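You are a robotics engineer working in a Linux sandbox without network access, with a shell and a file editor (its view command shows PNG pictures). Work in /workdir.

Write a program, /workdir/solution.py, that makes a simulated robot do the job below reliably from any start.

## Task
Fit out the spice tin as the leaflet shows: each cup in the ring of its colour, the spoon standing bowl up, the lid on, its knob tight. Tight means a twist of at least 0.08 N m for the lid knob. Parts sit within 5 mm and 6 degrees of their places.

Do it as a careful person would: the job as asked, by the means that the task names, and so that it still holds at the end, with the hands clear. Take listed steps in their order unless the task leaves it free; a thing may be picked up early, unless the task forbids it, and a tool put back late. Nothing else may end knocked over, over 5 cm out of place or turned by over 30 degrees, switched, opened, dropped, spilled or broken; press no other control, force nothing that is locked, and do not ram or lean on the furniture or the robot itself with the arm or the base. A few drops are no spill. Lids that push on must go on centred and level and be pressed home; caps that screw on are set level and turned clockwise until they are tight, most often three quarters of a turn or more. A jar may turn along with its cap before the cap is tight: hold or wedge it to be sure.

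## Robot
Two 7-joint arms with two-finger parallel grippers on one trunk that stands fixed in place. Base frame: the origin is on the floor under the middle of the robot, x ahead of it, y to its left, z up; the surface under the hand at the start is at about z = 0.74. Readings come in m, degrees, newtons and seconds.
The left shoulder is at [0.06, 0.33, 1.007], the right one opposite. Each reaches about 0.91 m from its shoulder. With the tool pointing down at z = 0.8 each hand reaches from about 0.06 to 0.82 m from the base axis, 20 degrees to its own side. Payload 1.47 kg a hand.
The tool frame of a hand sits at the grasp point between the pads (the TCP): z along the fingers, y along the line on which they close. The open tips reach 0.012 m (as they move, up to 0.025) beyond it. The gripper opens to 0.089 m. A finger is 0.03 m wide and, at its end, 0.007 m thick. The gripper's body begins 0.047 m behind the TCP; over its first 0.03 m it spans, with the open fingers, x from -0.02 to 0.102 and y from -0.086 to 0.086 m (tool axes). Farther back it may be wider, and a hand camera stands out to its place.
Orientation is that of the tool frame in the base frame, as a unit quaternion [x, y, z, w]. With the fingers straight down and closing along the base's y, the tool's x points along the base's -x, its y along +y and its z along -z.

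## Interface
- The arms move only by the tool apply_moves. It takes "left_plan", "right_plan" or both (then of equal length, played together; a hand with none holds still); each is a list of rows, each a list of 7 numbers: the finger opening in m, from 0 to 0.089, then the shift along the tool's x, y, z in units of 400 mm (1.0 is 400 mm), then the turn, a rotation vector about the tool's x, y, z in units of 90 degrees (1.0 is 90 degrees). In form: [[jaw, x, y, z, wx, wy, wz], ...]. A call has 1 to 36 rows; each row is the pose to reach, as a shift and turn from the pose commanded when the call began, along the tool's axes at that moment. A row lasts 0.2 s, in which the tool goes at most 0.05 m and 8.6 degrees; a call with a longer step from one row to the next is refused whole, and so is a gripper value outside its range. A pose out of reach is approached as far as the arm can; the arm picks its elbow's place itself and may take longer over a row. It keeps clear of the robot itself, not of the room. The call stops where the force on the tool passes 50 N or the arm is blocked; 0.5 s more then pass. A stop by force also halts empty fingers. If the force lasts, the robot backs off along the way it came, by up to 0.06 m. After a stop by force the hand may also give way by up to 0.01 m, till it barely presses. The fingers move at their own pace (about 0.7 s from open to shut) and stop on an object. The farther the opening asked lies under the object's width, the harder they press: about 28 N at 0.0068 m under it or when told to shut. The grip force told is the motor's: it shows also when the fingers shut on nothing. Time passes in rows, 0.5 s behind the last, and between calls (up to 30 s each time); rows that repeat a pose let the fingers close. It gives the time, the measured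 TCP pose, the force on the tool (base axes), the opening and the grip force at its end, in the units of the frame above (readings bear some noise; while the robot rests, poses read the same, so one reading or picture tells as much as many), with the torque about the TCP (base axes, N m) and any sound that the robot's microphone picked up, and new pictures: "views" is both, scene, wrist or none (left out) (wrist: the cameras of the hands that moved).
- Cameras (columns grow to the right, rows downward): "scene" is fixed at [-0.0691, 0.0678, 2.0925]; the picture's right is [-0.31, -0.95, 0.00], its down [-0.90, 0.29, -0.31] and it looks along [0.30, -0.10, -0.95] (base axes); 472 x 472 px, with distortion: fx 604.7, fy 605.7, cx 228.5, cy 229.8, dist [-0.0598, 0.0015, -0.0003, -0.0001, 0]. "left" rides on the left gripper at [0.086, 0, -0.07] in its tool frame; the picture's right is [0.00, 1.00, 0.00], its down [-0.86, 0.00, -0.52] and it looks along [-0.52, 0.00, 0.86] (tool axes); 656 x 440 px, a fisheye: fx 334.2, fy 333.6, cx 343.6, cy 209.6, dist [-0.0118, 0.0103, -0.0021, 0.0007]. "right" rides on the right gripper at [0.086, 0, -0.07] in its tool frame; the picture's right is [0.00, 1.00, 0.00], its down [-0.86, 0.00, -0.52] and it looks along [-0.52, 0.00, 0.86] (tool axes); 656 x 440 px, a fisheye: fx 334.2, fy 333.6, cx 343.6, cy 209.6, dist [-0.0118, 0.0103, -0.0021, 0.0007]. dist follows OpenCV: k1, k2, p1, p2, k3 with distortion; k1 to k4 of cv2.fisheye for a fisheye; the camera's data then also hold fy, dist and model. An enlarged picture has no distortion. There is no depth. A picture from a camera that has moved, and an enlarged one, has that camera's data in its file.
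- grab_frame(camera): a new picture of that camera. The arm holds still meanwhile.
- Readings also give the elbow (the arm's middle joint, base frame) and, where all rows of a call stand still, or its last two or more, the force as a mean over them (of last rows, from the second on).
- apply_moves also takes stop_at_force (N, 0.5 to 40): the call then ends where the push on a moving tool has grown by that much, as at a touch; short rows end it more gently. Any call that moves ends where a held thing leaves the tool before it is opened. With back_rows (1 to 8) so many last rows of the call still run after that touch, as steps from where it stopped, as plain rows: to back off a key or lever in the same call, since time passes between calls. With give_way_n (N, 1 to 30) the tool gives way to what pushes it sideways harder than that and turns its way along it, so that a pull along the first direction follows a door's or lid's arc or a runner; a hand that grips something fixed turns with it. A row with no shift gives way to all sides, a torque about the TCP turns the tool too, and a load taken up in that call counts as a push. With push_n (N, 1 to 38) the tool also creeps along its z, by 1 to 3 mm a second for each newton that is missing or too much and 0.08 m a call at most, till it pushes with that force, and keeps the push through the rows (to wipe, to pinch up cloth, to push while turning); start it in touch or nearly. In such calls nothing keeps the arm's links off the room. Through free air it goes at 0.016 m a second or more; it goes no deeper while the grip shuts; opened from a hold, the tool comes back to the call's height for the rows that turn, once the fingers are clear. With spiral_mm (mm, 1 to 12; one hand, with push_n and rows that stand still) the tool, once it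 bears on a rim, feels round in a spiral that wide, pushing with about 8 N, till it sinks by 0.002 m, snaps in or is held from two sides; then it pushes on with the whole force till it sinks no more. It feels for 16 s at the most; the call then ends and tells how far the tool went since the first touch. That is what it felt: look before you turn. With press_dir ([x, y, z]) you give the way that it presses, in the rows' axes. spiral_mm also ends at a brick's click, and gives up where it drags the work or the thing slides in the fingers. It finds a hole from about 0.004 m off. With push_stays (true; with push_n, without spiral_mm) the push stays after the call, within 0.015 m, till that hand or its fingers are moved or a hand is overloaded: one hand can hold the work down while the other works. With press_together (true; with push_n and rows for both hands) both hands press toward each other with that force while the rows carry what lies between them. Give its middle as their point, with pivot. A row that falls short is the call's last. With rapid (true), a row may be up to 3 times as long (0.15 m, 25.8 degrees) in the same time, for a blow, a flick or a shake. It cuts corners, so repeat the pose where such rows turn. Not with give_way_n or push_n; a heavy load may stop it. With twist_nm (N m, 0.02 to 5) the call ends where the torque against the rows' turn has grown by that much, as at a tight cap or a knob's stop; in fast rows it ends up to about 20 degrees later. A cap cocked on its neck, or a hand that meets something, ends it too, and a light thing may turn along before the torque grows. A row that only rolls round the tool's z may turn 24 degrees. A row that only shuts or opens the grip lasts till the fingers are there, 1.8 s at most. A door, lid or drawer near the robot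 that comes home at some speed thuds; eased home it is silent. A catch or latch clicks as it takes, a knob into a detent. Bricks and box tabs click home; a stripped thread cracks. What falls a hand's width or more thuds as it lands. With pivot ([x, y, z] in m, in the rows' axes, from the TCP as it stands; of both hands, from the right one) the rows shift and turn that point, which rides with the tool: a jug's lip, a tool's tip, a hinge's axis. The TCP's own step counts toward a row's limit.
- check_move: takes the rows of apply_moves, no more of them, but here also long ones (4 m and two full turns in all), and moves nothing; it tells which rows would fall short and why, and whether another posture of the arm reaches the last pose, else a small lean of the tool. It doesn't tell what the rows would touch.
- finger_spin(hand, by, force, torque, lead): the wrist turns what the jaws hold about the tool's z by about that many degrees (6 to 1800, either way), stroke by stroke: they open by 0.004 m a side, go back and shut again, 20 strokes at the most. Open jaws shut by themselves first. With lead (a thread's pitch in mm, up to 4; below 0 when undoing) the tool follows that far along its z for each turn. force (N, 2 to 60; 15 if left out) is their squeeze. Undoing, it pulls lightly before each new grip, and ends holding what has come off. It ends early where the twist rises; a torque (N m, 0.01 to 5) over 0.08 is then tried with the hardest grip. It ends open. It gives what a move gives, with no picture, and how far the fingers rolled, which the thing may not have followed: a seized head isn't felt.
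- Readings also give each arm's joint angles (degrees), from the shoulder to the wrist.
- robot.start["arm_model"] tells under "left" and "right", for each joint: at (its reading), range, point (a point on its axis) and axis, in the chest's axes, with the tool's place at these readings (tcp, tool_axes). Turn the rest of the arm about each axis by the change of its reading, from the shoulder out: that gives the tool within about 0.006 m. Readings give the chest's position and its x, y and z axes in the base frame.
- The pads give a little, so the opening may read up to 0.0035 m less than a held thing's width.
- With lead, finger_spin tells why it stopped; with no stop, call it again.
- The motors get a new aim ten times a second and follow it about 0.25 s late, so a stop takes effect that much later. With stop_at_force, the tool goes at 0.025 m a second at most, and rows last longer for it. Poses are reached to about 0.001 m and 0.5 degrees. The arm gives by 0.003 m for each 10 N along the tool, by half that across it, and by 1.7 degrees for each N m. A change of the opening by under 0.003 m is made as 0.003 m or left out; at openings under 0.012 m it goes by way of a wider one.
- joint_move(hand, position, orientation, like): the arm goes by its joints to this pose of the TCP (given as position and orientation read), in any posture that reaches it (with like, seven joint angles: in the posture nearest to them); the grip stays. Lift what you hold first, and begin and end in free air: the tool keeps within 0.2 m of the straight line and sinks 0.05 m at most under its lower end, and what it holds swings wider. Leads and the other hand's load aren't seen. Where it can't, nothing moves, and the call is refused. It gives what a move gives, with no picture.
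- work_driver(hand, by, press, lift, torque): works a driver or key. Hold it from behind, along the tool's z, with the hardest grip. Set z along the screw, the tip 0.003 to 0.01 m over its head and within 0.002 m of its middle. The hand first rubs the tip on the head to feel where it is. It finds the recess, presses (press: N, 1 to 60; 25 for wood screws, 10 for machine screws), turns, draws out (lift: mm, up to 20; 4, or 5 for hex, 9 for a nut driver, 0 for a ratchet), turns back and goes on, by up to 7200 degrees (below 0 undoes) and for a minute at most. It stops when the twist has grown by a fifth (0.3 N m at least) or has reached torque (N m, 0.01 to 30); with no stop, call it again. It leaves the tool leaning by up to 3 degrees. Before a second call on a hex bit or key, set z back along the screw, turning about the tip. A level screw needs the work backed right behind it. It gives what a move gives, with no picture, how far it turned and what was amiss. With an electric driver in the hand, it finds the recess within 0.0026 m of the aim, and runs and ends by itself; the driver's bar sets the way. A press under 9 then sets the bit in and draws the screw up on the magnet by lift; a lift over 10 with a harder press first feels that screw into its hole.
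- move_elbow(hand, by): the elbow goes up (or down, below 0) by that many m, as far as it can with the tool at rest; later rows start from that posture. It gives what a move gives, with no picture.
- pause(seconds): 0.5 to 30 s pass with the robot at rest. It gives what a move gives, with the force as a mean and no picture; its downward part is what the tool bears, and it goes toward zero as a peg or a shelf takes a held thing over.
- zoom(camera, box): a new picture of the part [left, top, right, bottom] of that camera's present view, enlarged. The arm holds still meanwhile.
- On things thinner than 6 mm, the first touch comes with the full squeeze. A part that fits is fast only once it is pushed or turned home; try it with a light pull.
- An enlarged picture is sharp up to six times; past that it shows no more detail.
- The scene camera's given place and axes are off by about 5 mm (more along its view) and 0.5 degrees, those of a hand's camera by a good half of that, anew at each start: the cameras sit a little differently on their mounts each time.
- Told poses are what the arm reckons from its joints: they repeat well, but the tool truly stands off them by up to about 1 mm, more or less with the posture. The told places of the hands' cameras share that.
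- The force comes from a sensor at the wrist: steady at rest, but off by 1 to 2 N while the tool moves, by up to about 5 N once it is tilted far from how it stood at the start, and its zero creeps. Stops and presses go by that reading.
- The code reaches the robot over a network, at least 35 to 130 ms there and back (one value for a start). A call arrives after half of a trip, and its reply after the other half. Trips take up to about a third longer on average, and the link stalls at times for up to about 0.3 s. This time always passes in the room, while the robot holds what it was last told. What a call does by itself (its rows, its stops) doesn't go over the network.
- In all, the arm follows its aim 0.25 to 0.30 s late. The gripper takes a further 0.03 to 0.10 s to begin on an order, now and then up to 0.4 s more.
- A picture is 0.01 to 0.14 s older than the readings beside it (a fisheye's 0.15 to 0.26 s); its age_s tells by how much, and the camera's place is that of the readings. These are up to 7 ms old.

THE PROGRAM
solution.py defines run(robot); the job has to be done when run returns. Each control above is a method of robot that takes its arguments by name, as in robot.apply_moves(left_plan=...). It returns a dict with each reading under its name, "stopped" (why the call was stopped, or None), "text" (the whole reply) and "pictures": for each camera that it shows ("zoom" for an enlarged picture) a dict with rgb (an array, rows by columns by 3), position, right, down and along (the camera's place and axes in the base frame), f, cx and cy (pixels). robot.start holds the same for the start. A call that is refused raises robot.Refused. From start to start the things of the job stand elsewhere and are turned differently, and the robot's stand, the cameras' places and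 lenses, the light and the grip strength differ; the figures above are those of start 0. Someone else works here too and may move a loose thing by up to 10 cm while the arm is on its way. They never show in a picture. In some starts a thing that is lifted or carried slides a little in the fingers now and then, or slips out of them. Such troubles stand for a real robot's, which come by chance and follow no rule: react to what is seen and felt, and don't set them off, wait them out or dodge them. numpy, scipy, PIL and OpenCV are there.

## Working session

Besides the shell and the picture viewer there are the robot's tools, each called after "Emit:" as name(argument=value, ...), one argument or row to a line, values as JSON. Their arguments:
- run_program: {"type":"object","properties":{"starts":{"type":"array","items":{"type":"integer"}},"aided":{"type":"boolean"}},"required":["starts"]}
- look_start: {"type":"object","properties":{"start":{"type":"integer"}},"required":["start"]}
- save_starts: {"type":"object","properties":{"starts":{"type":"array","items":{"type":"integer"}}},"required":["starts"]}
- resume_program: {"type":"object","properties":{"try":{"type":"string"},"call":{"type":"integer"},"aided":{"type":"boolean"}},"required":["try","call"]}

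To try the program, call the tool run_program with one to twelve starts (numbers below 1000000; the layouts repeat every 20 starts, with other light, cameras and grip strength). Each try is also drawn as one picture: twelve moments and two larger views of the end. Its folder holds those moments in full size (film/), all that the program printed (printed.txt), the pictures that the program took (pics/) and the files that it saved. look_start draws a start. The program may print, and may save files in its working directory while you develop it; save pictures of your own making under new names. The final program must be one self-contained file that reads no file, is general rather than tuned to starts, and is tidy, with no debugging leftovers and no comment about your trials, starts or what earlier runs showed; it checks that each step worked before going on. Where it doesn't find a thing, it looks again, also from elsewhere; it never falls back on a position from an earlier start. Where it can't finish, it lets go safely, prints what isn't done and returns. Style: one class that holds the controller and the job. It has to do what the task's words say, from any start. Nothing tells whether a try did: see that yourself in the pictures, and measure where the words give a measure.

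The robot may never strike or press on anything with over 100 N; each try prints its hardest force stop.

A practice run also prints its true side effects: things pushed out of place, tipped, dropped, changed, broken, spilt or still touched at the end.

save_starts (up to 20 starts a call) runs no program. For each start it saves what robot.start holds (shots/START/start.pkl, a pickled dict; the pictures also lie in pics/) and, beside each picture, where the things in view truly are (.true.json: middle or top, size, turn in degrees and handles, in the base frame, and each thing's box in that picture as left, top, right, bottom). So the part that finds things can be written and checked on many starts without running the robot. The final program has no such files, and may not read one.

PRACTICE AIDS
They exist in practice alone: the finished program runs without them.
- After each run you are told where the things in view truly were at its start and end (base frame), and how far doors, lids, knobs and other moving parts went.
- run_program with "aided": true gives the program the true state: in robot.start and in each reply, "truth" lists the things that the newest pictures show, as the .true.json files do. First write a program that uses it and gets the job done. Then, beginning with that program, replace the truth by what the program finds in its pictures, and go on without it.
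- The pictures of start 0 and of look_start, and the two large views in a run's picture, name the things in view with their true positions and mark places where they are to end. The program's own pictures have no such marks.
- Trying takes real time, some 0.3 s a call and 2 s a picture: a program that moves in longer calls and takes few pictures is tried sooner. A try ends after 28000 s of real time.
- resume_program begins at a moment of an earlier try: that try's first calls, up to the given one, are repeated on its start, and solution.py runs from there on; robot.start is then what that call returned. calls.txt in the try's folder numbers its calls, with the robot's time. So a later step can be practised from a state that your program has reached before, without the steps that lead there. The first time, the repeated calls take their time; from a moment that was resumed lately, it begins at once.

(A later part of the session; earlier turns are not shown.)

```bash
cd /workdir && ls && wc -l src/*.py && cat src/a_head.py src/b_parts.py
```

```text
base.py
cal1.py
cal2.py
close.pkl
colours.pkl
dev.py
devjob.py
dry.py
e1.py
e2.py
ed.py
exp.py
lines.npy
logger.py
mk.py
mont.py
mounts.pkl
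p1.py
pics
prof.py
runs
seed.py
shots
solution.py
src
src_v2
src_v3
start0
t1.py
t10.py
t11.py
t12.py
t13.py
t14.py
t15.py
t16.py
t17.py
t18.py
t19.py
t2.py
t20.py
t21.py
t22.py
t23.py
t24.py
t25.py
t26.py
t27.py
t3.py
t4.py
t_cal.py
tab.py
tab2.py
tl.py
v.png
v_knob.png
v_spoon.png
vis.py
   88 src/a_head.py
   90 src/b_parts.py
  143 src/c_vision.py
  210 src/d_fit.py
  126 src/e_motion.py
  212 src/f_hands.py
  344 src/g_job.py
 1213 total
"""Fit out the spice tin: frame, seven cups, spoon, lid and knob, in the leaflet's order."""
from functools import partial
from types import SimpleNamespace

import cv2
import numpy as np
from scipy.ndimage import gaussian_filter1d, maximum_filter
from scipy.optimize import least_squares, linear_sum_assignment
from scipy.spatial import Delaunay
from scipy.spatial.transform import Rotation

UP = np.array([0.0, 0.0, 1.0])
LEVEL = np.eye(3)
TOOL_DOWN = np.diag([-1.0, 1.0, -1.0])

# The robot.
SIDE = {"left": 1, "right": -1}
OTHER = {"left": "right", "right": "left"}
SHOULDER = np.array([0.06, 0.33, 1.007])
PARKING = np.array([0.3, 0.52, 1.04])
EASY_POSTURE = [10.0, -44.0, -35.0, 134.0, -28.0, 87.0, -72.0]
SURVEY = np.array([[0.46, 0.3, 1.04], [0.46, 0.04, 1.04], [0.33, -0.06, 1.04], [0.33, 0.13, 1.04], [0.33, 0.3, 1.04]])
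SURVEY_SHIFTS = np.array([[0.0, 0.0, 0.0], [0.04, 0.07, -0.04], [-0.04, -0.04, -0.06], [0.08, 0.03, -0.02]])
CAMERA_PLACE = np.array([0.086, 0.0, -0.0693])
CAMERA_AXES = np.array([[0.0, -0.856, -0.517], [1.0, 0.0, 0.0], [0.0, -0.517, 0.856]])
OPEN = 0.089
# Straight edges of a finger as the hand camera sees them, in mm from the middle of the pad's plane
# at the fingertip: from, to, outward direction, number of points.
FINGER_EDGES = [((-14.5, 0.15, -33.0), (-14.5, 0.15, -5.0), (0, -1, 0), 14),
                ((11.0, 0.0, -1.71), (-11.0, 0.0, -1.78), (0, 0, 1), 12),
                ((15.0, 3.0, -1.53), (15.0, 5.5, -1.48), (0, 0, 1), 5),
                ((16.0, 7.02, -4.0), (16.0, 7.06, -15.0), (0, 1, 0), 7),
                ((8.0, 13.84, -11.0), (8.0, 14.09, -33.0), (0, 1, 0), 12)]


def turn(axis, degrees):
    return Rotation.from_rotvec(np.radians(degrees) * np.asarray(axis, float)).as_matrix()


def heading(degrees):
    return np.array([np.cos(np.radians(degrees)), np.sin(np.radians(degrees)), 0.0])


def bearing(vector):
    return np.degrees(np.arctan2(vector[1], vector[0]))


def wrap(degrees):
    return (degrees + 180.0) % 360.0 - 180.0


def apart(a, b):
    """Distance seen from above."""
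    return np.linalg.norm(np.asarray(a)[..., :2] - np.asarray(b)[..., :2], axis=-1)


def unit(vectors):
    return vectors / (np.linalg.norm(vectors, axis=-1, keepdims=True) + 1e-12)


def lean_of(axis):
    """The shortest turn from upright to an axis, as a rotation vector."""
    return unit(np.cross(UP, axis)) * np.arccos(np.clip(axis[2], -1, 1))


def angle_between(a, b):
    return np.degrees(Rotation.from_matrix(a.T @ b).magnitude())


def tilt_of(rotation):
    return np.degrees(np.arccos(min(abs(rotation[2, 2]), 1.0)))


def tool_pose(yaw, lean=(0.0, 0.0, 0.0)):
    return Rotation.from_rotvec(lean).as_matrix() @ turn(UP, yaw) @ TOOL_DOWN


def yaw_and_lean(rotation):
    lean = lean_of(-rotation[:, 2])
    return bearing(Rotation.from_rotvec(-lean).apply(rotation[:, 1])) - 90.0, lean


def tip_reach(gap):
    """How far the fingertips stand beyond the TCP at an opening."""
    return np.interp(gap, [0.0, 0.015, 0.03, 0.05, 0.065, 0.078, 0.089],
                     [0.0243, 0.025, 0.025, 0.0228, 0.020, 0.0163, 0.0123])


EDGE, BRIGHT_LINE, BRIGHTENING = range(3)
# What a fit may change, of the shifts along x, y, z and the turns about them.
SLIDES, RISES, TIPS, LEANS, SPINS = [0, 1], [0, 1, 2], [0, 1, 2, 3, 4], [3, 4], [5]
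# How many pixels from the outline a fit looks for edges, round by round.
NEAR, WIDE, ENLARGED = (4, 2.5, 1.5, 1.5), (6, 4, 2.5, 1.5, 1.5), (12, 8, 4, 2, 2)


def circle(radius, height, count, facing=0, centre=(0.0, 0.0), kind=EDGE):
    """Outline rows [point, tangent, facing, kind]: a circle on a top (0), an outer (1) or an inner wall (-1)."""
    angle = np.arange(count) * 2 * np.pi / count
    out = np.c_[np.cos(angle), np.sin(angle), np.zeros(count)]
    face = facing * out if facing else np.tile(UP, (count, 1))
    return np.c_[radius * out + [*centre, height], np.cross(UP, out), face, np.full(count, kind)]


def part(radius, height, sure, circles, mark=None, walls=(), shell=None, pivot=None):
    """A part's bulk, the match that proves it seen, its circles, those by which it is sought (radii, height),
    its round walls (radius, bottom, top), a convex shell and the height about which a fit leans it."""
    return SimpleNamespace(radius=radius, height=height, sure=sure, rows=np.vstack(circles), mark=mark, walls=walls,
                           shell=shell, pivot=pivot or 0.8 * height)


def grip(tips, opening, width, squeeze, release, play):
    """How high over its foot a part is pinched; the finger openings to come, as read, as asked and to leave;
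    and how early it may touch down in its place without standing on an edge."""
    return SimpleNamespace(tips=tips, opening=opening, width=width, squeeze=squeeze, release=release, play=play)


def thing_at(name, shape, position, rotation=LEVEL):
    return SimpleNamespace(name=name, part=shape, position=np.array(position, float), rotation=rotation)


def best_of(things):
    return max(things, key=lambda thing: thing.score, default=None)


# The parts. The frame's own axes are those of the base when it lies as the leaflet draws it.
TABLE, BOARD = 0.74, 0.749
RINGS = {"yellow": np.zeros(3), "orange": 0.06 * heading(210), "white": 0.06 * heading(90),
         "red": 0.06 * heading(330), "brown": 0.06 * heading(270), "black": 0.06 * heading(150),
         "green": 0.06 * heading(30)}
SOCKET = 0.076 * heading(240)
TIN = part(0.0957, 0.062, 0.15, [circle(0.0951, 0.0615, 90, kind=BRIGHT_LINE), circle(0.0953, 0.061, 90)],
           ([0.0953], 0.061))
LID = part(0.099, 0.016, 0.4, [circle(0.079, 0.014, 72), circle(0.0975, 0.013, 72)], ([0.079, 0.0975], 0.0135))
FRAME = part(0.09, 0.016, 0.25, [circle(0.0086, 0.016, 16, centre=SOCKET[:2])]
             + [circle(radius, 0.016, 24, centre=ring[:2]) for ring in RINGS.values() for radius in (0.0268, 0.0304)],
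             ([0.0268, 0.0304], 0.016))
CUP = part(0.025, 0.044, 0.35, [circle(0.0242, 0.044, 48, kind=BRIGHT_LINE), circle(0.0248, 0.039, 24, 1),
                                circle(0.0248, 0.018, 48, 1), circle(0.0245, 0.001, 24, 1)],
           ([0.0242], 0.043), [(0.0248, 0.019, 0.038)])
KNOB = part(0.016, 0.028, 0.25, [circle(0.0156, 0.026, 40), circle(0.0156, 0.016, 32, 1), circle(0.01, 0.0, 24, 1)],
            ([0.0157], 0.025), [(0.0158, 0.016, 0.026)])
BOWL = np.array([[x, radius * c, 0.047 + radius * s] for c, s, _ in map(heading, range(0, 360, 15))
                 for x, radius in ((-0.002, 0.009), (0.001, 0.0063), (0.0022, 0.0034))])
SPOON = part(0.012, 0.056, 0.25, [circle(0.003, 0.038, 8)], walls=[(0.003, 0.017, 0.038)], shell=BOWL, pivot=0.007)
HOLDER = part(0.012, 0.014, 0.25, [circle(0.012, 0.014, 36), circle(0.0038, 0.014, 16), circle(0.012, 0.0, 24, 1)],
              ([0.012, 0.004], 0.014), [(0.012, 0.001, 0.014)])
SOCKET_TOP = part(0.0086, 0.016, 0.3, [circle(0.0086, 0.016, 32), circle(0.005, 0.016, 24)])
GRIPS = {"frame": grip(0.0035, 0.088, 0.076, 0.066, 0.085, 0.012),
         "spoon": grip(0.041, 0.025, 0.004, 0.0, 0.012, 0.003),
         "lid": grip(0.017, 0.025, 0.0056, 0.0, 0.025, 0.003),
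         "knob": grip(0.01, 0.05, 0.032, 0.02, 0.05, 0.0025),
         **{colour: grip(0.03, 0.07, 0.0495, 0.04, 0.055, 0.01) for colour in RINGS}}
# Where a part is tried beside the aim, along the tool's axes, when it doesn't go in.
NUDGES = 0.0025 * np.array([[0, 0, 0], [0, 0, 0], [1, 0, 0], [-1, 0, 0], [0, 1, 0], [0, -1, 0]])
# Heights over the board at which the parts' feet end.
IN_TIN, LID_SEAT, KNOB_START, KNOB_SEAT = 0.003, 0.05, 0.07, 0.066
# How far over the floor of its hole the spoon is held at the end of the way down.
SPOON_DROP = 0.0085
# The knob's thread in m a turn, a stroke of the wrist and the least turn to tightness in degrees, tight in N m.
PITCH, STROKE, LEAST_TURN, TIGHT = 0.001, 210, 1000, 0.14
ATTEMPTS = 8
# Hues as log(red / green), log(green / blue) and log(brightest), in the order of RINGS.
RING_HUES = np.array([[0.27, 0.87, 5.2], [0.58, 0.49, 5.15], [0.04, 0.06, 5.3], [0.84, 0.25, 5.0],
                      [0.37, 0.27, 4.6], [0.15, 0.12, 4.2], [-0.08, 0.56, 4.8]])
BAND_HUES = np.array([[0.35, 1.75, 4.8], [0.77, 0.96, 4.65], [0.15, 0.13, 4.75], [1.06, 0.49, 4.5],
                      [0.47, 0.47, 4.15], [0.25, 0.27, 3.65], [-0.15, 0.78, 4.35]])
HUE_SPREAD = np.array([0.1, 0.15, 0.3])
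TABLE_GRID = np.stack(np.meshgrid(np.arange(0.15, 0.8, 0.001), np.arange(-0.65, 0.6, 0.001), indexing="ij"), -1)


def spoon_at(hole, lean):
    return thing_at("spoon", SPOON, hole + SPOON.pivot * (UP - lean[:, 2]), lean)


class Trouble(Exception):
    """A step has gone wrong and has to be begun anew."""
```

Emit:
resume_program(
  try="021_start231",
  call=212,
  aided=true,
)

```text
start 231: the program ran to its end; ended at 556 s after 141 calls; force stops 0; side effects: none; picture: runs/023_start231/film.png
truly, at the start (base frame, m): cup frame middle [0.556, 0.18, 0.757], turned -90.0 degrees; turmeric cup middle [0.394, -0.236, 0.771], turned -90.0 degrees; chilli cup middle [0.352, 0.074, 0.771], turned -104.0 degrees; cardamom cup middle [0.411, -0.338, 0.771], turned 116.0 degrees; salt cup middle [0.393, 0.275, 0.771], turned -15.0 degrees; peppercorn cup middle [0.364, -0.048, 0.771], turned -60.0 degrees; masala cup middle [0.432, 0.183, 0.771], turned 96.0 degrees; clove cup middle [0.362, -0.155, 0.771], turned 46.0 degrees; spice spoon middle [0.461, -0.185, 0.777], turned -90.0 degrees; spice tin lid middle [0.556, -0.305, 0.763], turned -90.0 degrees; lid knob middle [0.461, 0.068, 0.763], turned -90.0 degrees; spice tin middle [0.556, -0.06, 0.78], turned -90.0 degrees; spice board middle [0.506, -0.06, 0.751], turned -90.0 degrees; spice tin leaflet middle [0.847, -0.116, 0.873], turned -81.0 degrees; yellow napkin middle [0.676, 0.465, 0.756], its own corners [[0.716, 0.5, 0.741], [0.76, 0.397, 0.75], [0.682, 0.336, 0.741], [0.543, 0.573, 0.741]], 34% lying open
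truly, at the end (base frame, m): cup frame middle [0.558, -0.06, 0.76], turned -91.0 degrees; turmeric cup middle [0.557, -0.061, 0.774], turned -89.0 degrees; chilli cup middle [0.609, -0.091, 0.774], turned -105.0 degrees; cardamom cup middle [0.61, -0.031, 0.774], turned 115.0 degrees; salt cup middle [0.558, -0.001, 0.774], turned -16.0 degrees; peppercorn cup middle [0.507, -0.031, 0.774], turned -61.0 degrees; masala cup middle [0.505, -0.09, 0.774], turned 96.0 degrees; clove cup middle [0.558, -0.119, 0.774], turned 45.0 degrees; spice spoon middle [0.519, -0.126, 0.78], turned -90.0 degrees; spice tin lid middle [0.558, -0.059, 0.813], turned -89.0 degrees; lid knob middle [0.558, -0.059, 0.829], turned 110.0 degrees
556 The spice tin is fitted out.
```

```bash
cd /workdir && cat src/c_vision.py src/d_fit.py
```

```text
class SpiceTinJob:
    """Sees with the two hand cameras, moves the two arms and does the job."""

    def __init__(self, robot):
        self.robot = robot
        self.state = dict(robot.start)
        self.jaw = {hand: OPEN for hand in SIDE}
        self.things, self.placed, self.held = {}, [], None
        self.calibrated, self.surveys, self.board, self.screwed = set(), 0, None, 0.0
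        self.mount = {hand: (CAMERA_PLACE, CAMERA_AXES) for hand in SIDE}

    # ------------------------------------------------------------------ pictures

    def pose(self, hand):
        return (np.array(self.state[hand + "_position"]),
                Rotation.from_quat(self.state[hand + "_orientation"]).as_matrix())

    def gap(self, hand):
        return self.state[hand + "_finger_gap"]

    def make_view(self, hand, picture):
        """A picture with its lens, its edges and the place of the hand that took it."""
        image = np.sqrt(picture["rgb"].astype(np.float32) + 6.0) * 16.0
        view = SimpleNamespace(
            hand=hand, rgb=picture["rgb"].astype(np.float32), image=image, gap=self.gap(hand), tool=self.pose(hand),
            focal=np.array([picture["f"], picture.get("fy", picture["f"])]),
            centre=np.array([picture["cx"], picture["cy"]]), dist=picture.get("dist"),
            fisheye=picture.get("model") == "fisheye")
        view.scale = max(1.0, 0.6 * picture["f"] / self.robot.start["pictures"][hand]["f"]) ** 0.5
        view.edges = self.edge_field(image, view.scale)
        self.place_camera(view)
        return view

    def place_camera(self, view):
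        """Puts the view's camera on its mount and blanks out the gripper."""
        place, axes = self.mount[view.hand]
        position, rotation = view.tool
        view.position, view.axes = position + rotation @ place, rotation @ axes
        view.clear = np.full(view.rgb.shape[:2], 255, np.uint8)
        inner, tip = view.gap / 2, tip_reach(view.gap)
        blocks = [[(x, side * y, tip + z) for x in (-half, half) for y, z in profile]
                  for side in (-1, 1) for half, profile in (
                      (0.0165, [(inner - 0.001, 0.0), (inner + 0.008, 0.0), (inner + 0.008, -0.04),
                                (inner - 0.001, -0.04)]),
                      (0.009, [(inner, -0.007), (inner + 0.0155, -0.007), (inner + 0.0155, -0.04), (inner, -0.04)]),
                      (0.018, [(inner, -0.036), (inner + 0.018, -0.036), (inner + 0.05, -0.055), (0.09, -0.085),
                               (0.02, -0.085)]))]
        blocks.append([(x, y, z) for x in (-0.024, 0.024) for y in np.linspace(-0.06, 0.06, 7)
                       for z in (-0.044, -0.07)])
        for block in blocks:
            corners = self.project(view, position + np.array(block) @ rotation.T).clip(-3000, 3000)
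            cv2.fillConvexPoly(view.clear, cv2.convexHull(corners.astype(np.int32)), 0)
        view.clear[cv2.blur(view.rgb.max(axis=2), (5, 5)) < 1.5] = 0
        view.clear = cv2.erode(view.clear, np.ones((5, 5)), borderValue=0)

    @staticmethod
    def edge_field(image, scale=1.0):
        """Per pixel the doubled angle of the colour edge as a vector, of length 1 where the edge is clear."""
        smooth = cv2.GaussianBlur(image, (0, 0), 0.8 * scale)
        gx, gy = (cv2.Sobel(smooth, -1, dx, 1 - dx) / 8 for dx in (1, 0))
        tensor = np.dstack([(gx * gx - gy * gy).sum(2), 2 * (gx * gy).sum(2), (gx * gx + gy * gy).sum(2)])
        tensor = cv2.GaussianBlur(tensor, (0, 0), 0.7 * scale)
        return tensor[..., :2] / (tensor[..., 2:] + 25.0 / scale ** 2)

    @staticmethod
    def project(view, points, camera=None):
        position, axes = camera or (view.position, view.axes)
        local = (points - position) @ axes
        radius = np.hypot(local[..., 0], local[..., 1]) + 1e-12
        if view.fisheye:
            angle = np.arctan2(radius, local[..., 2])
            spread = angle * np.polyval([*view.dist[::-1], 1.0], angle * angle) / radius
        else:
            spread = 1.0 / np.maximum(local[..., 2], 1e-4)
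        return local[..., :2] * spread[..., None] * view.focal + view.centre

    @staticmethod
    def sample(image, pixels):
        flat = pixels.reshape(-1, pixels.shape[-2], 2).astype(np.float32)
        return cv2.remap(image, flat, None, cv2.INTER_LINEAR).reshape(*pixels.shape[:-1], *image.shape[2:])

    def image_normals(self, view, points, tangents, camera=None):
        pixels = self.project(view, points, camera)
        along = unit(self.project(view, points + 1e-4 * tangents, camera) - pixels)
        return pixels, along[:, ::-1] * [1, -1]

    def snap_to_edges(self, view, pixels, normals, reach, kinds):
        """Moves each pixel along its normal onto the best edge within reach; gives it a weight."""
        steps = np.arange(-reach - 3, reach + 3.01, 0.5) * view.scale
        line = pixels[:, None] + steps[:, None] * normals[:, None]
        across = normals[:, None, ::-1] * [1, -1] * view.scale
        profile = sum(self.sample(view.image, line + k * across) for k in (-1, 0, 1)) / 3
        slope = 2 * gaussian_filter1d(profile, 1.6, axis=1, order=1)
        bend = 7 * gaussian_filter1d(profile.mean(2), 2.0, axis=1, order=2)
        strength = np.choose(np.reshape(kinds, (-1, 1)), [np.linalg.norm(slope, axis=2), -bend, slope.sum(2) / 1.7])
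        merit = strength.clip(0) * (strength == maximum_filter(strength, (1, 3)))
        merit *= np.exp(-0.5 * (steps / view.scale / reach) ** 2) * (abs(steps) <= reach * view.scale)
        rows, best = np.arange(len(pixels)), merit.argmax(1).clip(1, len(steps) - 2)
        before, peak, after = (strength[rows, best + k] for k in (-1, 0, 1))
        shift = steps[best] + 0.25 * view.scale * (before - after) / np.minimum(before - 2 * peak + after, -1e-6)
        weight = np.minimum(peak / 8.0, 1.0) * (merit[rows, best] > 0)
        return pixels + (shift * (weight > 0))[:, None] * normals, weight

    def calibrate(self, views):
        """Finds how a hand's camera sits on its mount from the outline of the open fingers."""
        rows = [np.r_[(np.add(a, np.subtract(b, a) * t) / 1000 + [0, views[0].gap / 2, tip_reach(OPEN)]) * mirror,
                      np.subtract(b, a) * mirror / 1000, out * mirror]
                for mirror in np.array([[1, 1, 1], [1, -1, 1]]) for a, b, out, count in FINGER_EDGES
                for t in np.linspace(0, 1, count)]
        points, tangents, outward = np.split(np.array(rows), 3, axis=1)

        def camera(x):
            return CAMERA_PLACE + x[3:], Rotation.from_rotvec(x[:3]).as_matrix() @ CAMERA_AXES

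        def outline(x):
            pixels, normals = self.image_normals(views[0], points, unit(tangents), camera(x))
            out = self.project(views[0], points + 1e-4 * outward, camera(x)) - pixels
            return pixels, normals * np.sign((normals * out).sum(1))[:, None]

        x = np.zeros(6)
        normals = outline(x)[1]
        grey = cv2.GaussianBlur(np.mean([view.image.mean(2) for view in views], axis=0), (0, 0), 1.0)
        shifts = np.mgrid[-12:13, -12:13, -12:13].reshape(3, -1).T / 1000
        pixels = self.project(views[0], points - shifts[:, None], camera(x))
        contrast = self.sample(grey, pixels + 2.5 * normals) - self.sample(grey, pixels - 2.5 * normals)
        x[3:] = shifts[np.clip(contrast, -30, 30).mean(1).argmax()]
        for reach in (4, 2, 1.5):
            pixels, normals = outline(x)
            found, weight = map(np.array, zip(*[self.snap_to_edges(view, pixels, normals, reach, BRIGHTENING)
                                                for view in views]))

            def misfit(x):
                off = ((self.project(views[0], points, camera(x)) - found) * normals).sum(2) * weight
                return np.r_[off.ravel() / len(views) ** 0.5, x[:3] / 0.01, x[3:] / 0.008]

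            fit = least_squares(misfit, x, loss="soft_l1", f_scale=0.3, x_scale=1e-3)
            x = fit.x
        off = abs(((self.project(views[0], points, camera(x)) - found) * normals).sum(2))
        self.mount[views[0].hand] = camera(x)
        for view in views:
            self.place_camera(view)
        return np.mean((off < 0.7) & (weight > 0.5))

    # ------------------------------------------------------------------ finding parts

    def hidden(self, view, points, shown):
        """Which points the gripper, the tin or a cup hides from a view."""
        hidden = self.sample(view.clear, self.project(view, points)) < 255
        rays = (view.position - points) / np.maximum(view.position[2] - points[:, 2:], 1e-3)
        for name, thing in self.things.items():
            if name == shown or (thing.part is not CUP and thing.part is not TIN):
                continue
            low, high = (points + rays * np.maximum(thing.position[2] + z - points[:, 2:], 0)
                         for z in (0.0, thing.part.height))
            way = (high - low)[:, :2]
            share = np.clip(((thing.position - low)[:, :2] * way).sum(1) / ((way * way).sum(1) + 1e-12), 0, 1)
            behind = apart(low + share[:, None] * (high - low), thing.position) < thing.part.radius + 0.001
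            if thing.part is TIN:
                behind &= np.maximum(apart(low, thing.position), apart(high, thing.position)) > TIN.radius - 0.002
            hidden |= behind & (points[:, 2] < thing.position[2] + thing.part.height - 0.003)
        return hidden

    def outline(self, view, thing):
        """The points of a thing's outline that a view shows, with their tangents and kinds."""
        eye = (view.position - thing.position) @ thing.rotation
        rows = thing.part.rows
        facing = (unit(eye - rows[:, :3]) * rows[:, 6:9]).sum(1)
        rows = [rows[(facing > 0.2) | (facing == 0)]]
        for radius, bottom, top in thing.part.walls:
            if np.hypot(*eye[:2]) > 2 * radius:
                for side in (-1, 1):
                    out = heading(bearing(eye) + side * np.degrees(np.arccos(radius / np.hypot(*eye[:2]))))
                    rows += [np.r_[radius * out + z * UP, UP, out, EDGE][None] for z in np.arange(bottom, top, 0.003)]
        if thing.part.shell is not None:
            shell = thing.part.shell
            pixels = self.project(view, thing.position + shell @ thing.rotation.T).astype(np.float32)
            corners = shell[cv2.convexHull(pixels, returnPoints=False).ravel()]
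            sides = np.roll(corners, -1, axis=0) - corners
            rows.append(np.c_[corners + sides / 2, unit(sides), np.zeros((len(sides), 3)), [EDGE] * len(sides)])
        rows = np.vstack(rows)
        points, tangents = thing.position + rows[:, :3] @ thing.rotation.T, rows[:, 3:6] @ thing.rotation.T
        seen = ~self.hidden(view, points, thing.name) if len(rows) else []
        return points[seen], tangents[seen], rows[seen, 9].astype(int)

    def fit(self, guess, views, free=SLIDES, reaches=WIDE):
        """Shifts and turns a thing till its outline lies on the views' edges; scores the match from 0 to 1."""
        thing = SimpleNamespace(**vars(guess))
        for reach in reaches:
            pivot = thing.position + thing.rotation[:, 2] * thing.part.pivot
            slopes, offs, weights = [], [], []
            for view in views:
                points, tangents, kinds = self.outline(view, thing)
                if len(points) > 5:
                    pixels, normals = self.image_normals(view, points, tangents)
                    found, weight = self.snap_to_edges(view, pixels, normals, reach, kinds)
                    moves = [np.tile(axis, (len(points), 1)) for axis in LEVEL]
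                    moves += [np.cross(axis, points - pivot) for axis in LEVEL]
                    moved = self.project(view, points + 1e-5 * np.array(moves)[free])
                    slopes.append(((moved - pixels) * normals).sum(2).T / 1e-5 / view.scale)
                    offs.append(((found - pixels) * normals).sum(1) / view.scale)
                    weights.append(weight)
            if not slopes:
                break
            slopes, offs, weights = map(np.concatenate, (slopes, offs, weights))
            stiffness, step = np.diag(np.array([4e4] * 3 + [30.0] * 3)[free]), np.zeros(6)
            for spread in np.geomspace(reach, max(0.4, reach / 5), 6):
                trust = weights / (1 + ((offs - slopes @ step[free]) / spread) ** 2) ** 2
                step[free] = np.linalg.solve(slopes.T * trust @ slopes + stiffness, slopes.T * trust @ offs)
            change = Rotation.from_rotvec(step[3:]).as_matrix()
            thing.position = pivot + step[:3] + change @ (thing.position - pivot)
            thing.rotation = change @ thing.rotation
        thing.score, thing.seen = self.match(thing, views)
        return thing

    def match(self, thing, views):
        """The share of a thing's shown outline that lies on edges, and how many outlines' worth is shown."""
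        hits, shown = 0.0, 0
        for view in views:
            points, tangents, kinds = self.outline(view, thing)
            if len(points) > 5:
                pixels, normals = self.image_normals(view, points, tangents)
                found, weight = self.snap_to_edges(view, pixels, normals, 2.0, kinds)
                doubled = np.c_[normals[:, 0] ** 2 - normals[:, 1] ** 2, 2 * normals.prod(axis=1)]
                along = (unit(self.sample(view.edges, pixels)) * doubled).sum(1) > 0.75
                near = np.linalg.norm(found - pixels, axis=1) < view.scale
                hits, shown = hits + (np.minimum(2 * weight, 1) * near * along).sum(), shown + len(points)
        return hits / (shown + 10), shown / len(thing.part.rows)

    def ring_map(self, views, radii, height, grid):
        """For each cell of a grid, how well the views show circles of these radii round it at this height."""
        cell = grid[1, 0, 0] - grid[0, 0, 0]
        size = int(max(radii) / cell) + 3
        dy, dx = np.meshgrid(*[np.arange(-size, size + 1.0)] * 2)
        ring = sum(np.exp(-0.5 * (np.hypot(dx, dy) - radius / cell) ** 2 / 0.5) for radius in radii)
        ring, angle = ring / ring.sum(), 2 * np.arctan2(dx, dy)
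        edges, seen = 0.0, 0.0
        for view in views:
            points = np.dstack([grid, np.full(grid.shape[:2], height)])
            pixels = self.project(view, points)
            clear = (self.sample(view.clear, pixels) == 255) * np.clip(
                1.4 - apart(points, view.position) / (view.position[2] - height), 0, 1).astype(np.float32)
            edges = edges + self.edge_field(self.sample(view.image, pixels)) * clear[..., None]
            seen = seen + clear
        hits = sum(cv2.filter2D(edges[..., k], -1, ring * wave(angle), borderType=cv2.BORDER_CONSTANT)
                   for k, wave in enumerate((np.cos, np.sin)))
        return hits / (cv2.filter2D(seen, -1, ring, borderType=cv2.BORDER_CONSTANT) + 0.4)

    @staticmethod
    def peaks(scores, count, spacing=9):
        cells = np.argwhere((scores == maximum_filter(scores, spacing)) & (scores > 0.05))
        return [tuple(cell) for cell in cells[np.argsort(-scores[tuple(cells.T)])[:count]]]

    def hue(self, thing, rows, views):
        """The colour of a thing's surface at these points, or NaN where no view shows them."""
        points, facing = thing.position + rows[:, :3] @ thing.rotation.T, rows[:, 6:9] @ thing.rotation.T
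        colours = []
        for view in views:
            seen = ~self.hidden(view, points, thing.name) & ((unit(view.position - points) * facing).sum(1) > 0.25)
            if seen.sum() > 5:
                colours.append(np.median(self.sample(view.rgb, self.project(view, points[seen])), axis=0))
        red, green, blue = np.log(np.median(colours, axis=0) + 8) if colours else [np.nan] * 3
        return np.array([red - green, green - blue, max(red, green, blue)])

    def band_misfits(self, cup, views):
        """How far a cup's band lies from each of the seven colours."""
        hue = self.hue(cup, np.vstack([circle(0.0248, z, 36, 1) for z in (0.024, 0.028, 0.032)]), views)
        return np.nan_to_num(np.linalg.norm((hue - BAND_HUES) / HUE_SPREAD, axis=1), nan=6.0)

    def vacant(self, scores, radius, spare=()):
        """Blanks a map of the table where known things, but for those spared, leave no room for this radius."""
        for name, thing in self.things.items():
            if name not in spare:
                scores[apart(TABLE_GRID, thing.position[:2]) < 0.9 * thing.part.radius + 0.8 * radius] = 0
        return scores

    def candidates(self, name, shape, views, count, foot=BOARD, spare=()):
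        """The places at which a part with its foot at this height is most likely to stand."""
        radii, height = shape.mark
        scores = self.vacant(self.ring_map(views, radii, foot + height, TABLE_GRID), shape.radius, spare)
        return [thing_at(name, shape, [*TABLE_GRID[cell], foot]) for cell in self.peaks(scores, count)]

    def find(self, guesses, views, free=SLIDES):
        """Notes the guess that fits best, if it fits well enough."""
        found = best_of(self.fit(guess, views, free, NEAR) for guess in guesses)
        if found and found.score > found.part.sure:
            self.things[found.name] = found

    def fit_standing(self, thing, views):
        """Fits a thing as standing flat on the board, unless it fits much better raised, sunk or leaning."""
        top = thing.position + thing.part.height * thing.rotation[:, 2]
        flat = thing_at(thing.name, thing.part, [*top[:2], BOARD], turn(UP, bearing(thing.rotation[:, 0])))
        spins = SPINS if thing.part is FRAME else []
        flat, loose = self.fit(flat, views, SLIDES + spins), self.fit(thing, views, TIPS + spins)
        return loose if loose.score > flat.score + 0.1 else flat

    def fit_cup(self, guess, views):
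        """Fits a cup that stands upright or leans, as one does that stands on the board's edge."""
        cup = self.fit(guess, views, TIPS)
        rim = guess.position + (CUP.height - 0.004) * UP
        leans = [turn(heading(direction), 18) for direction in range(0, 360, 90)] if cup.score < 0.62 else []
        return best_of([cup] + [self.fit(thing_at(guess.name, CUP, rim - CUP.height * lean[:, 2], lean), views, TIPS)
                                for lean in leans])

    def upright_cups(self, views, count):
        """The cups that stand on the board or in the tin and, if those are too few, on the table."""
        cups, fits = [], []
        spare = ["tin", "frame"] if "frame" in self.placed else []
        for foot in (BOARD, TABLE):
            clear = [cup for cup in cups if cup.score > 0.56]
            if len(clear) < count:
                guesses = self.candidates("cup", CUP, views, count + 3, foot, spare)
                fits += [self.fit_cup(guess, views) for guess in guesses
                         if all(apart(cup.position, guess.position) > 0.02 for cup in clear)]
                cups = []
                for cup in sorted(fits, key=lambda thing: -thing.score):
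                    if cup.score > 0.42 and all(apart(cup.position, other.position) > 0.035 for other in cups):
                        cups.append(cup)
        return cups

    def find_cups(self, views, colours):
        """Tells the cups apart by their bands; one that is in the tin can only be the first that is due."""
        cups = self.upright_cups(views, len(colours))
        columns = [list(RINGS).index(colour) for colour in colours]
        costs = np.full((len(cups) + len(colours), len(colours)), 75.0)
        for row, cup in enumerate(cups):
            misfits = self.band_misfits(cup, views)[columns]
            if apart(cup.position, self.things["tin"].position) < TIN.radius:
                misfits[0] = 0.0
            costs[row] = misfits ** 2 + 100 * (misfits > 5.5) + 200 * (1 - cup.score) ** 2
        for row, column in zip(*linear_sum_assignment(costs)):
            if row < len(cups):
                cups[row].name = colours[column]
                self.things[colours[column]] = cups[row]

    def find_frame(self, views):
        """Finds the seven rings, then by their colours which way round the frame lies."""
        rings = self.ring_map(views, FRAME.mark[0], BOARD + FRAME.height, TABLE_GRID)
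        guesses = []
        for yaw in range(0, 60, 3):
            shifts = np.round(np.array(list(RINGS.values())) @ turn(UP, yaw).T * 1000).astype(int)
            scores = self.vacant(sum(np.roll(rings, -shift[:2], (0, 1)) for shift in shifts), 0.08, ["tin"])
            cell = np.unravel_index(scores.argmax(), scores.shape)
            guesses.append((scores[cell], yaw, cell))
        _, yaw, cell = max(guesses)
        frame = self.fit(thing_at("frame", FRAME, [*TABLE_GRID[cell], BOARD], turn(UP, yaw)), views, TIPS + SPINS)

        def misfit(turned):
            hues = [self.hue(turned, circle(0.0286, 0.016, 24, centre=ring[:2]), views) for ring in RINGS.values()]
            return np.nansum(((hues - RING_HUES) / HUE_SPREAD) ** 2)

        turns = [thing_at("frame", FRAME, frame.position, frame.rotation @ turn(UP, 60 * k)) for k in range(6)]
        self.find([min(turns, key=misfit)], views, TIPS + SPINS)
```

```bash
cd /workdir && cat src/e_motion.py src/f_hands.py
```

```text
    # ------------------------------------------------------------------ motion

    def call(self, control, **arguments):
        reply = getattr(self.robot, control)(**arguments)
        self.state.update(reply)
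        if self.held:
            position, rotation = self.pose(self.held.hand)
            thing = self.things[self.held.name]
            thing.position, thing.rotation = position + rotation @ self.held.offset, rotation @ self.held.rotation
        return reply

    def picture(self, hand, around=None, radius=0.03):
        """A new view from a hand, enlarged round a point if one is given."""
        if around is None:
            return self.make_view(hand, self.robot.grab_frame(camera=hand)["pictures"][hand])
        whole = self.make_view(hand, self.robot.start["pictures"][hand])
        half = max(55.0, whole.focal[0] * radius / np.linalg.norm(around - whole.position))
        middle = self.project(whole, around).clip(half, np.array(whole.rgb.shape[1::-1]) - half - 1)
        box = [int(edge) for edge in (*(middle - half), *(middle + half))]
        return self.make_view(hand, self.robot.zoom(camera=hand, box=box)["pictures"]["zoom"])

    @staticmethod
    def easy_yaw(hand, position):
        """The yaw at which the wrist stands in the middle of its range."""
        return bearing(position - SHOULDER * [1, SIDE[hand], 1]) + 180.0 * SIDE[hand]

    def path(self, hand, position, rotation, step):
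        """Poses on the straight way to a goal, the wrist turning the way that its range allows."""
        here, now = self.pose(hand)
        (yaw0, lean0), (yaw1, lean1) = yaw_and_lean(now), yaw_and_lean(rotation)
        near0 = self.easy_yaw(hand, here) + SIDE[hand] * self.state[hand + "_joint angles"][6]
        near1 = self.easy_yaw(hand, position)
        yaw0, yaw1 = near0 + wrap(yaw0 - near0), near1 + wrap(yaw1 - near1)
        if abs(wrap(yaw1 - yaw0)) < 15:
            yaw1 = yaw0 + wrap(yaw1 - yaw0)
        angle = abs(yaw1 - yaw0) + np.degrees(np.linalg.norm(lean1 - lean0))
        count = int(np.ceil(max(np.linalg.norm(position - here) / step, angle / 8.0, 1)))
        strides = [1.0] * count
        if step > 0.02 and count > 2:
            strides = [0.25, 0.5, 0.75, *strides[3:], 0.75, 0.5, 0.25]
        return [(here + t * (position - here), tool_pose(yaw0 + t * (yaw1 - yaw0), lean0 + t * (lean1 - lean0)))
                for t in np.cumsum(strides) / sum(strides)]

    def rows(self, hand, poses):
        here, now = self.pose(hand)
        return [[self.jaw[hand], *((position - here) @ now / 0.4).tolist(),
                 *(Rotation.from_matrix(now.T @ rotation).as_rotvec(degrees=True) / 90).tolist()]
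                for position, rotation in poses]

    def go(self, hand, position, rotation=None, jaw=None, step=0.045, rest=1, **options):
        """Moves straight to a pose; False if the move was stopped on the way."""
        position = np.array(position, float)
        rotation = self.pose(hand)[1] if rotation is None else rotation
        if jaw is not None:
            self.jaw[hand] = float(min(jaw, OPEN))
        poses = self.path(hand, position, rotation, step)
        while poses:
            count = 20 if len(poses) > 22 else len(poses)
            leg, poses = poses[:count], poses[count:]
            rows = self.rows(hand, leg + leg[-1:] * (0 if poses else rest))
            if self.call("apply_moves", **{hand + "_plan": rows}, **options)["stopped"]:
                return False
            if poses:
                poses = self.path(hand, position, rotation, step)
        return True

    def reach(self, hand, position, rotation=None, jaw=None, slack=0.002, **options):
        """Moves straight to a pose and makes sure that the hand is there."""
        rotation = self.pose(hand)[1] if rotation is None else rotation
        for _ in range(3):
            if not self.go(hand, position, rotation, jaw, **options):
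                raise Trouble(f"the {hand} arm was stopped: {self.state['stopped']}")
            here, now = self.pose(hand)
            if np.linalg.norm(here - position) < slack and angle_between(now, rotation) < 1.0 + 300 * slack:
                return
        if np.linalg.norm(here - position) > 2 * slack or angle_between(now, rotation) > 3.0 + 300 * slack:
            raise Trouble(f"the {hand} arm fell short")

    def cruise(self, hand):
        """The height at which the hand and what it holds pass over everything on the board."""
        if not self.held or self.held.hand != hand:
            return BOARD + (0.13 if "spoon" in self.placed else 0.11)
        return BOARD + (0.097 if "lid" in self.placed else 0.08) + self.held.offset[2]

    def rise(self, hand, height, step=0.03):
        here = self.pose(hand)[0]
        if here[2] < height - 0.004:
            self.reach(hand, [*here[:2], height], slack=0.01, step=step, rest=0)

    def travel(self, hand, position, rotation, jaw=None, slack=0.002):
        """Goes to a pose over the tops of all things, with the other hand out of the way."""
        self.park(OTHER[hand])
        step = 0.035 if self.held else 0.045
        if apart(self.pose(hand)[0], position) > 0.015 or angle_between(self.pose(hand)[1], rotation) > 10:
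            self.rise(hand, self.cruise(hand))
            if position[2] < self.cruise(hand) - 0.004:
                self.reach(hand, [*position[:2], self.cruise(hand)], rotation, jaw, 0.01, step=step, rest=0)
        self.reach(hand, position, rotation, jaw, slack, step=step, rest=2)

    def parked(self, hand):
        return np.linalg.norm(self.pose(hand)[0] - PARKING * [1, SIDE[hand], 1]) < 0.05

    def winding(self, hand):
        """How far the arm has swung its elbow round from the easy posture on its ways."""
        return abs(self.state[hand + "_joint angles"][0] - EASY_POSTURE[0])

    def park(self, hand):
        """Takes an empty hand aside and unwinds its arm there."""
        place = PARKING * [1, SIDE[hand], 1]
        rotation = tool_pose(self.easy_yaw(hand, place) - 100 * SIDE[hand])
        if not self.parked(hand):
            self.rise(hand, self.cruise(hand))
            self.reach(hand, place, rotation, OPEN, 0.02, rest=0)
            if self.winding(hand) > 25:
                self.call("joint_move", hand=hand, position=place.tolist(), like=EASY_POSTURE,
                          orientation=Rotation.from_matrix(rotation).as_quat().tolist())

    def fingers(self, hand, jaw):
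        self.jaw[hand] = float(min(jaw, OPEN))
        self.call("apply_moves", **{hand + "_plan": [[self.jaw[hand]] + [0.0] * 6] * 3})

    def roll(self, hand, degrees, count, rest=0, **options):
        """Turns the tool about its own axis, clockwise as seen from above; False if that was stopped."""
        rows = [[self.jaw[hand], 0.0, 0.0, 0.0, 0.0, 0.0, degrees * k / count / 90] for k in range(1, count + 1)]
        return not self.call("apply_moves", **{hand + "_plan": rows + rows[-1:] * rest}, **options)["stopped"]

    # ------------------------------------------------------------------ taking and putting

    def strain(self, hand, position, rotation):
        """What a pose costs in stretch, wrist turn and nearness to the robot or the leaflet."""
        stretch = apart(position, SHOULDER[:2] * [1, SIDE[hand]])
        wrist = abs(wrap(yaw_and_lean(rotation)[0] - self.easy_yaw(hand, position)))
        camera = position + rotation @ [0.102, 0.0, -0.06]
        return (15 * max(0.0, stretch - 0.55) + 200 * max(0.0, stretch - 0.7) + max(0.0, wrist - 110) / 20
                + max(0.0, wrist - 140) + 30 * max(0.0, camera[0] - self.things["tin"].position[0] - 0.1)
                + 20 * max(0.0, 0.19 - camera[0]))

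    def crowding(self, name, position, rotation):
        """What it costs that the gripper, open for a thing, comes near to other things in this pose."""
        tip, half = tip_reach(GRIPS[name].opening), GRIPS[name].opening / 2
        points = [(x, side * (half + y), tip + z) for side in (-1, 1)
                  for wide, y, z in ((0.015, 0.007, 0.0), (0.008, 0.014, -0.008), (0.016, 0.016, -0.036),
                                     (0.018, 0.045, -0.052)) for x in (-wide, 0.0, wide)]
        points += [(x, y, -0.047) for x in (-0.02, 0.04, 0.1) for y in np.linspace(-0.086, 0.086, 7)]
        points = position + np.array(points) @ rotation.T
        room = 1.0
        for thing in self.things.values():
            if thing.name != name:
                beside = apart(points, thing.position) - thing.part.radius
                over = points[:, 2] - thing.position[2] - thing.part.height
                room = min(room, np.maximum(abs(beside) if thing.part is TIN else beside, 2 * over).min())
        return 150 * max(0.0, 0.018 - room) + 2000 * max(0.0, 0.002 - room)

    def grip_place(self, thing, rotation, aside=0.0):
        """The TCP's place for a grip, with the thing that far along the tool's x from the pads' middle."""
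        hold = GRIPS[thing.name]
        return thing.position + hold.tips * thing.rotation[:, 2] - rotation @ [aside, 0.0, tip_reach(hold.width)]

    def option(self, hand, thing, rotation, cost=0.0, aside=0.0, **more):
        position = self.grip_place(thing, rotation, aside)
        cost += self.strain(hand, position, rotation) + self.crowding(thing.name, position, rotation)
        return SimpleNamespace(cost=cost, hand=hand, position=position, rotation=rotation, aside=aside, **more)

    def choose(self, options):
        """The cheapest of the options (with cost, hand, position, rotation) that its arm can get to."""
        for hand in SIDE:
            if self.winding(hand) > 90 and not self.held:
                self.park(hand)
        failed = []
        options = sorted(options, key=lambda option: option.cost)
        for option in options:
            if len(failed) > 40 or option.cost > options[0].cost + 40:
                break
            if any(option.hand == other.hand and angle_between(option.rotation, other.rotation) < 45
                   and option.rotation[:, 2] @ other.rotation[:, 2] > 0.995 for other in failed):
                continue
            self.park(OTHER[option.hand])
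            way = self.path(option.hand, option.position - 0.06 * option.rotation[:, 2], option.rotation, 0.045)
            rows = self.rows(option.hand, way[2::3] + [way[-1], (option.position, option.rotation)])
            if "fall short" not in self.robot.check_move(**{option.hand + "_plan": rows})["text"]:
                return option
            failed.append(option)
        raise Trouble("no arm gets to it")

    @staticmethod
    def proven(found):
        if found.score < found.part.sure or found.seen < 0.12:
            raise Trouble(f"{found.name} is not where it should be")
        return found

    def look_at(self, name, hand):
        """Finds a thing that stands free anew, near where it was last seen."""
        view = self.picture(hand)
        thing = self.proven(self.fit_standing(self.things[name], [view]))
        if thing.part is CUP:
            misfits = self.band_misfits(thing, [view])
            if misfits[list(RINGS).index(name)] > misfits.min() + 3:
                raise Trouble("another cup stands in its place")
        return thing

    def take(self, name, way, look=None):
        """Grips a thing and lifts it, looking at it again at each stage of the way down."""
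        hand, hold = way.hand, GRIPS[name]
        back, planned = -way.rotation[:, 2], self.things[name].rotation
        above = way.position + back * (self.cruise(hand) - way.position[2]) / back[2]
        self.travel(hand, above, way.rotation, hold.opening, 0.004)
        for stage in range(5):
            thing = self.things[name] = (look or self.look_at)(name, hand)
            rotation = thing.rotation @ planned.T @ way.rotation if thing.part is FRAME else way.rotation
            place = self.grip_place(thing, rotation, way.aside)
            off = (place - self.pose(hand)[0]) @ rotation
            if np.linalg.norm(off[:2]) < 0.002 and abs(off[2]) < 0.003:
                break
            if stage == 0 or np.linalg.norm(off[:2]) > 0.004:
                self.reach(hand, place + back * (thing.part.height - hold.tips + 0.015), rotation, step=0.02)
            elif not self.go(hand, place, rotation, step=0.005, rest=2, stop_at_force=4):
                raise Trouble("the fingers met something")
        else:
            raise Trouble("it doesn't stay in its place")
        self.pinch(name, hand)
        position, rotation = self.pose(hand)
        offset = (thing.position - position) @ rotation
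        offset[1] -= (thing.position + hold.tips * thing.rotation[:, 2] - position) @ rotation[:, 1]
        self.held = SimpleNamespace(name=name, hand=hand, offset=offset, rotation=rotation.T @ thing.rotation,
                                    gap=self.gap(hand), origin=thing_at(name, thing.part, thing.position,
                                                                        thing.rotation))
        self.reach(hand, position + 0.025 * UP, slack=0.004, step=0.008, rest=0)
        self.check_grip()
        self.rise(hand, self.cruise(hand))
        self.check_grip()

    def pinch(self, name, hand):
        hold = GRIPS[name]
        self.fingers(hand, hold.squeeze)
        if abs(self.gap(hand) - hold.width) > (0.004 if hold.squeeze else 0.0025):
            raise Trouble("the fingers didn't shut on it")

    def holding(self):
        return self.held is not None and self.gap(self.held.hand) > self.held.gap - 0.002

    def check_grip(self):
        if not self.holding():
            raise Trouble("it has slipped out of the fingers")

    def look_in_hand(self, view):
        """Measures how the thing in hand sits in the fingers, between which it may have slid down."""
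        thing = self.things[self.held.name]
        free = {"frame": TIPS + SPINS, "knob": RISES}.get(thing.name, TIPS)
        kept, *slid = [self.fit(thing_at(thing.name, thing.part, thing.position - way * UP, thing.rotation), [view],
                                free) for way in (0.0, 0.004, 0.008)]
        found = best_of(slid) if best_of(slid).score > kept.score + 0.03 else kept
        if found.score > thing.part.sure:
            position, rotation = self.pose(self.held.hand)
            self.held.offset, self.held.rotation = (found.position - position) @ rotation, rotation.T @ found.rotation
            self.things[thing.name] = found

    def tool_for(self, foot, yaw):
        """The tool's pose, at about this yaw, that holds the thing in hand upright with its foot at a place."""
        rotation = tool_pose(yaw)
        rotation = Rotation.from_rotvec(-lean_of(rotation @ self.held.rotation[:, 2])).as_matrix() @ rotation
        return foot - rotation @ self.held.offset, rotation

    def lower(self, foot, yaw):
        """Lowers the thing in hand onto a place till it touches; tells how far over that place it stopped."""
        hand = self.held.hand
        position, rotation = self.tool_for(foot, yaw)
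        self.reach(hand, [*position[:2], self.pose(hand)[0][2]], rotation, slack=0.001, step=0.015)
        for force in (3, 5):
            self.go(hand, position - 0.004 * UP, rotation, step=0.005, stop_at_force=force)
            self.check_grip()
            short = self.pose(hand)[0][2] - position[2]
            if short < 0.002:
                break
        return short

    def bring(self, foot, yaw, aim, play=0.0):
        """Carries the thing in hand to a place, aims anew there and lowers it in; tries again if it meets an edge."""
        hand, name = self.held.hand, self.held.name
        for nudge in NUDGES:
            position, rotation = self.tool_for(foot, yaw)
            self.travel(hand, [*position[:2], self.cruise(hand)], rotation)
            self.check_grip()
            view = self.picture(hand)
            if name != "spoon":
                self.look_in_hand(view)
            if name == "frame":
                yaw = yaw_and_lean(self.pose(hand)[1])[0] - bearing(self.things[name].rotation[:, 0])
            foot = aim(view)
            end = foot + tool_pose(yaw) @ nudge + SPOON_DROP * (name == "spoon") * UP
            if self.lower(end, yaw) < max(play, GRIPS[name].play):
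                return foot
            self.rise(hand, self.cruise(hand), step=0.015)
        raise Trouble("it doesn't go down into its place")

    def release(self, name, hand):
        self.held = None
        self.fingers(hand, GRIPS[name].release)
        self.rise(hand, self.pose(hand)[0][2] + 0.025, step=0.01)

    def free_spot(self, name):
        """A bare place on the board, among the things that stand on it, where both arms get to."""
        spots = TABLE_GRID[::5, ::5].reshape(-1, 2)
        spots = spots[self.board.find_simplex(spots) >= 0]
        thing, tin = self.things[name], self.things["tin"].position
        room = np.min([apart(spots, other.position) - other.part.radius - thing.part.radius
                       for other in self.things.values() if other is not thing], axis=0)
        stretch = np.max([apart(spots, SHOULDER[:2] * [1, side]) for side in (-1, 1)], axis=0)
        cost = (20 * np.maximum(0.045 - room, 0) + 200 * np.maximum(0.01 - room, 0) + 4 * np.maximum(stretch - 0.62, 0)
                + 2 * np.maximum(0.33 - spots[:, 0], 0) + np.maximum(spots[:, 0] - tin[0], 0)
                + 0.3 * apart(spots, self.held.origin.position))
        return np.r_[spots[cost.argmin()], BOARD]

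    def set_down(self, foot):
        """Stands the thing in hand upright at a place."""
        name, hand = self.held.name, self.held.hand
        self.rise(hand, self.cruise(hand))
        poses = [(yaw, *self.tool_for(foot, yaw)) for yaw in ((-90, 90) if name == "spoon" else range(0, 360, 15))]
        way = self.choose([SimpleNamespace(
            hand=hand, yaw=yaw, position=position, rotation=rotation,
            cost=self.strain(hand, position, rotation) + self.strain(hand, position - 0.25 * rotation[:, 2], rotation)
            + self.crowding(name, position, rotation)) for yaw, position, rotation in poses])
        self.bring(foot, way.yaw, lambda _: foot, 0.012 * (name != "spoon"))
        self.release(name, hand)

    def let_go(self):
        """Frees both hands: what is still held goes back to where it stood, or to a bare place if it leant there."""
        if self.holding() and self.held.name == "spoon":
            self.set_down(self.things["holder"].position)
        elif self.holding():
            origin = self.held.origin
            upright = tilt_of(origin.rotation) < 3 and abs(origin.position[2] - BOARD) < 0.004
            self.set_down(origin.position if upright else self.free_spot(origin.name))
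        self.held = None
        for hand in SIDE:
            if self.state[hand + "_gripper_force"] > 5:
                self.fingers(hand, self.gap(hand) + 0.008)
            self.rise(hand, self.cruise(hand))
```

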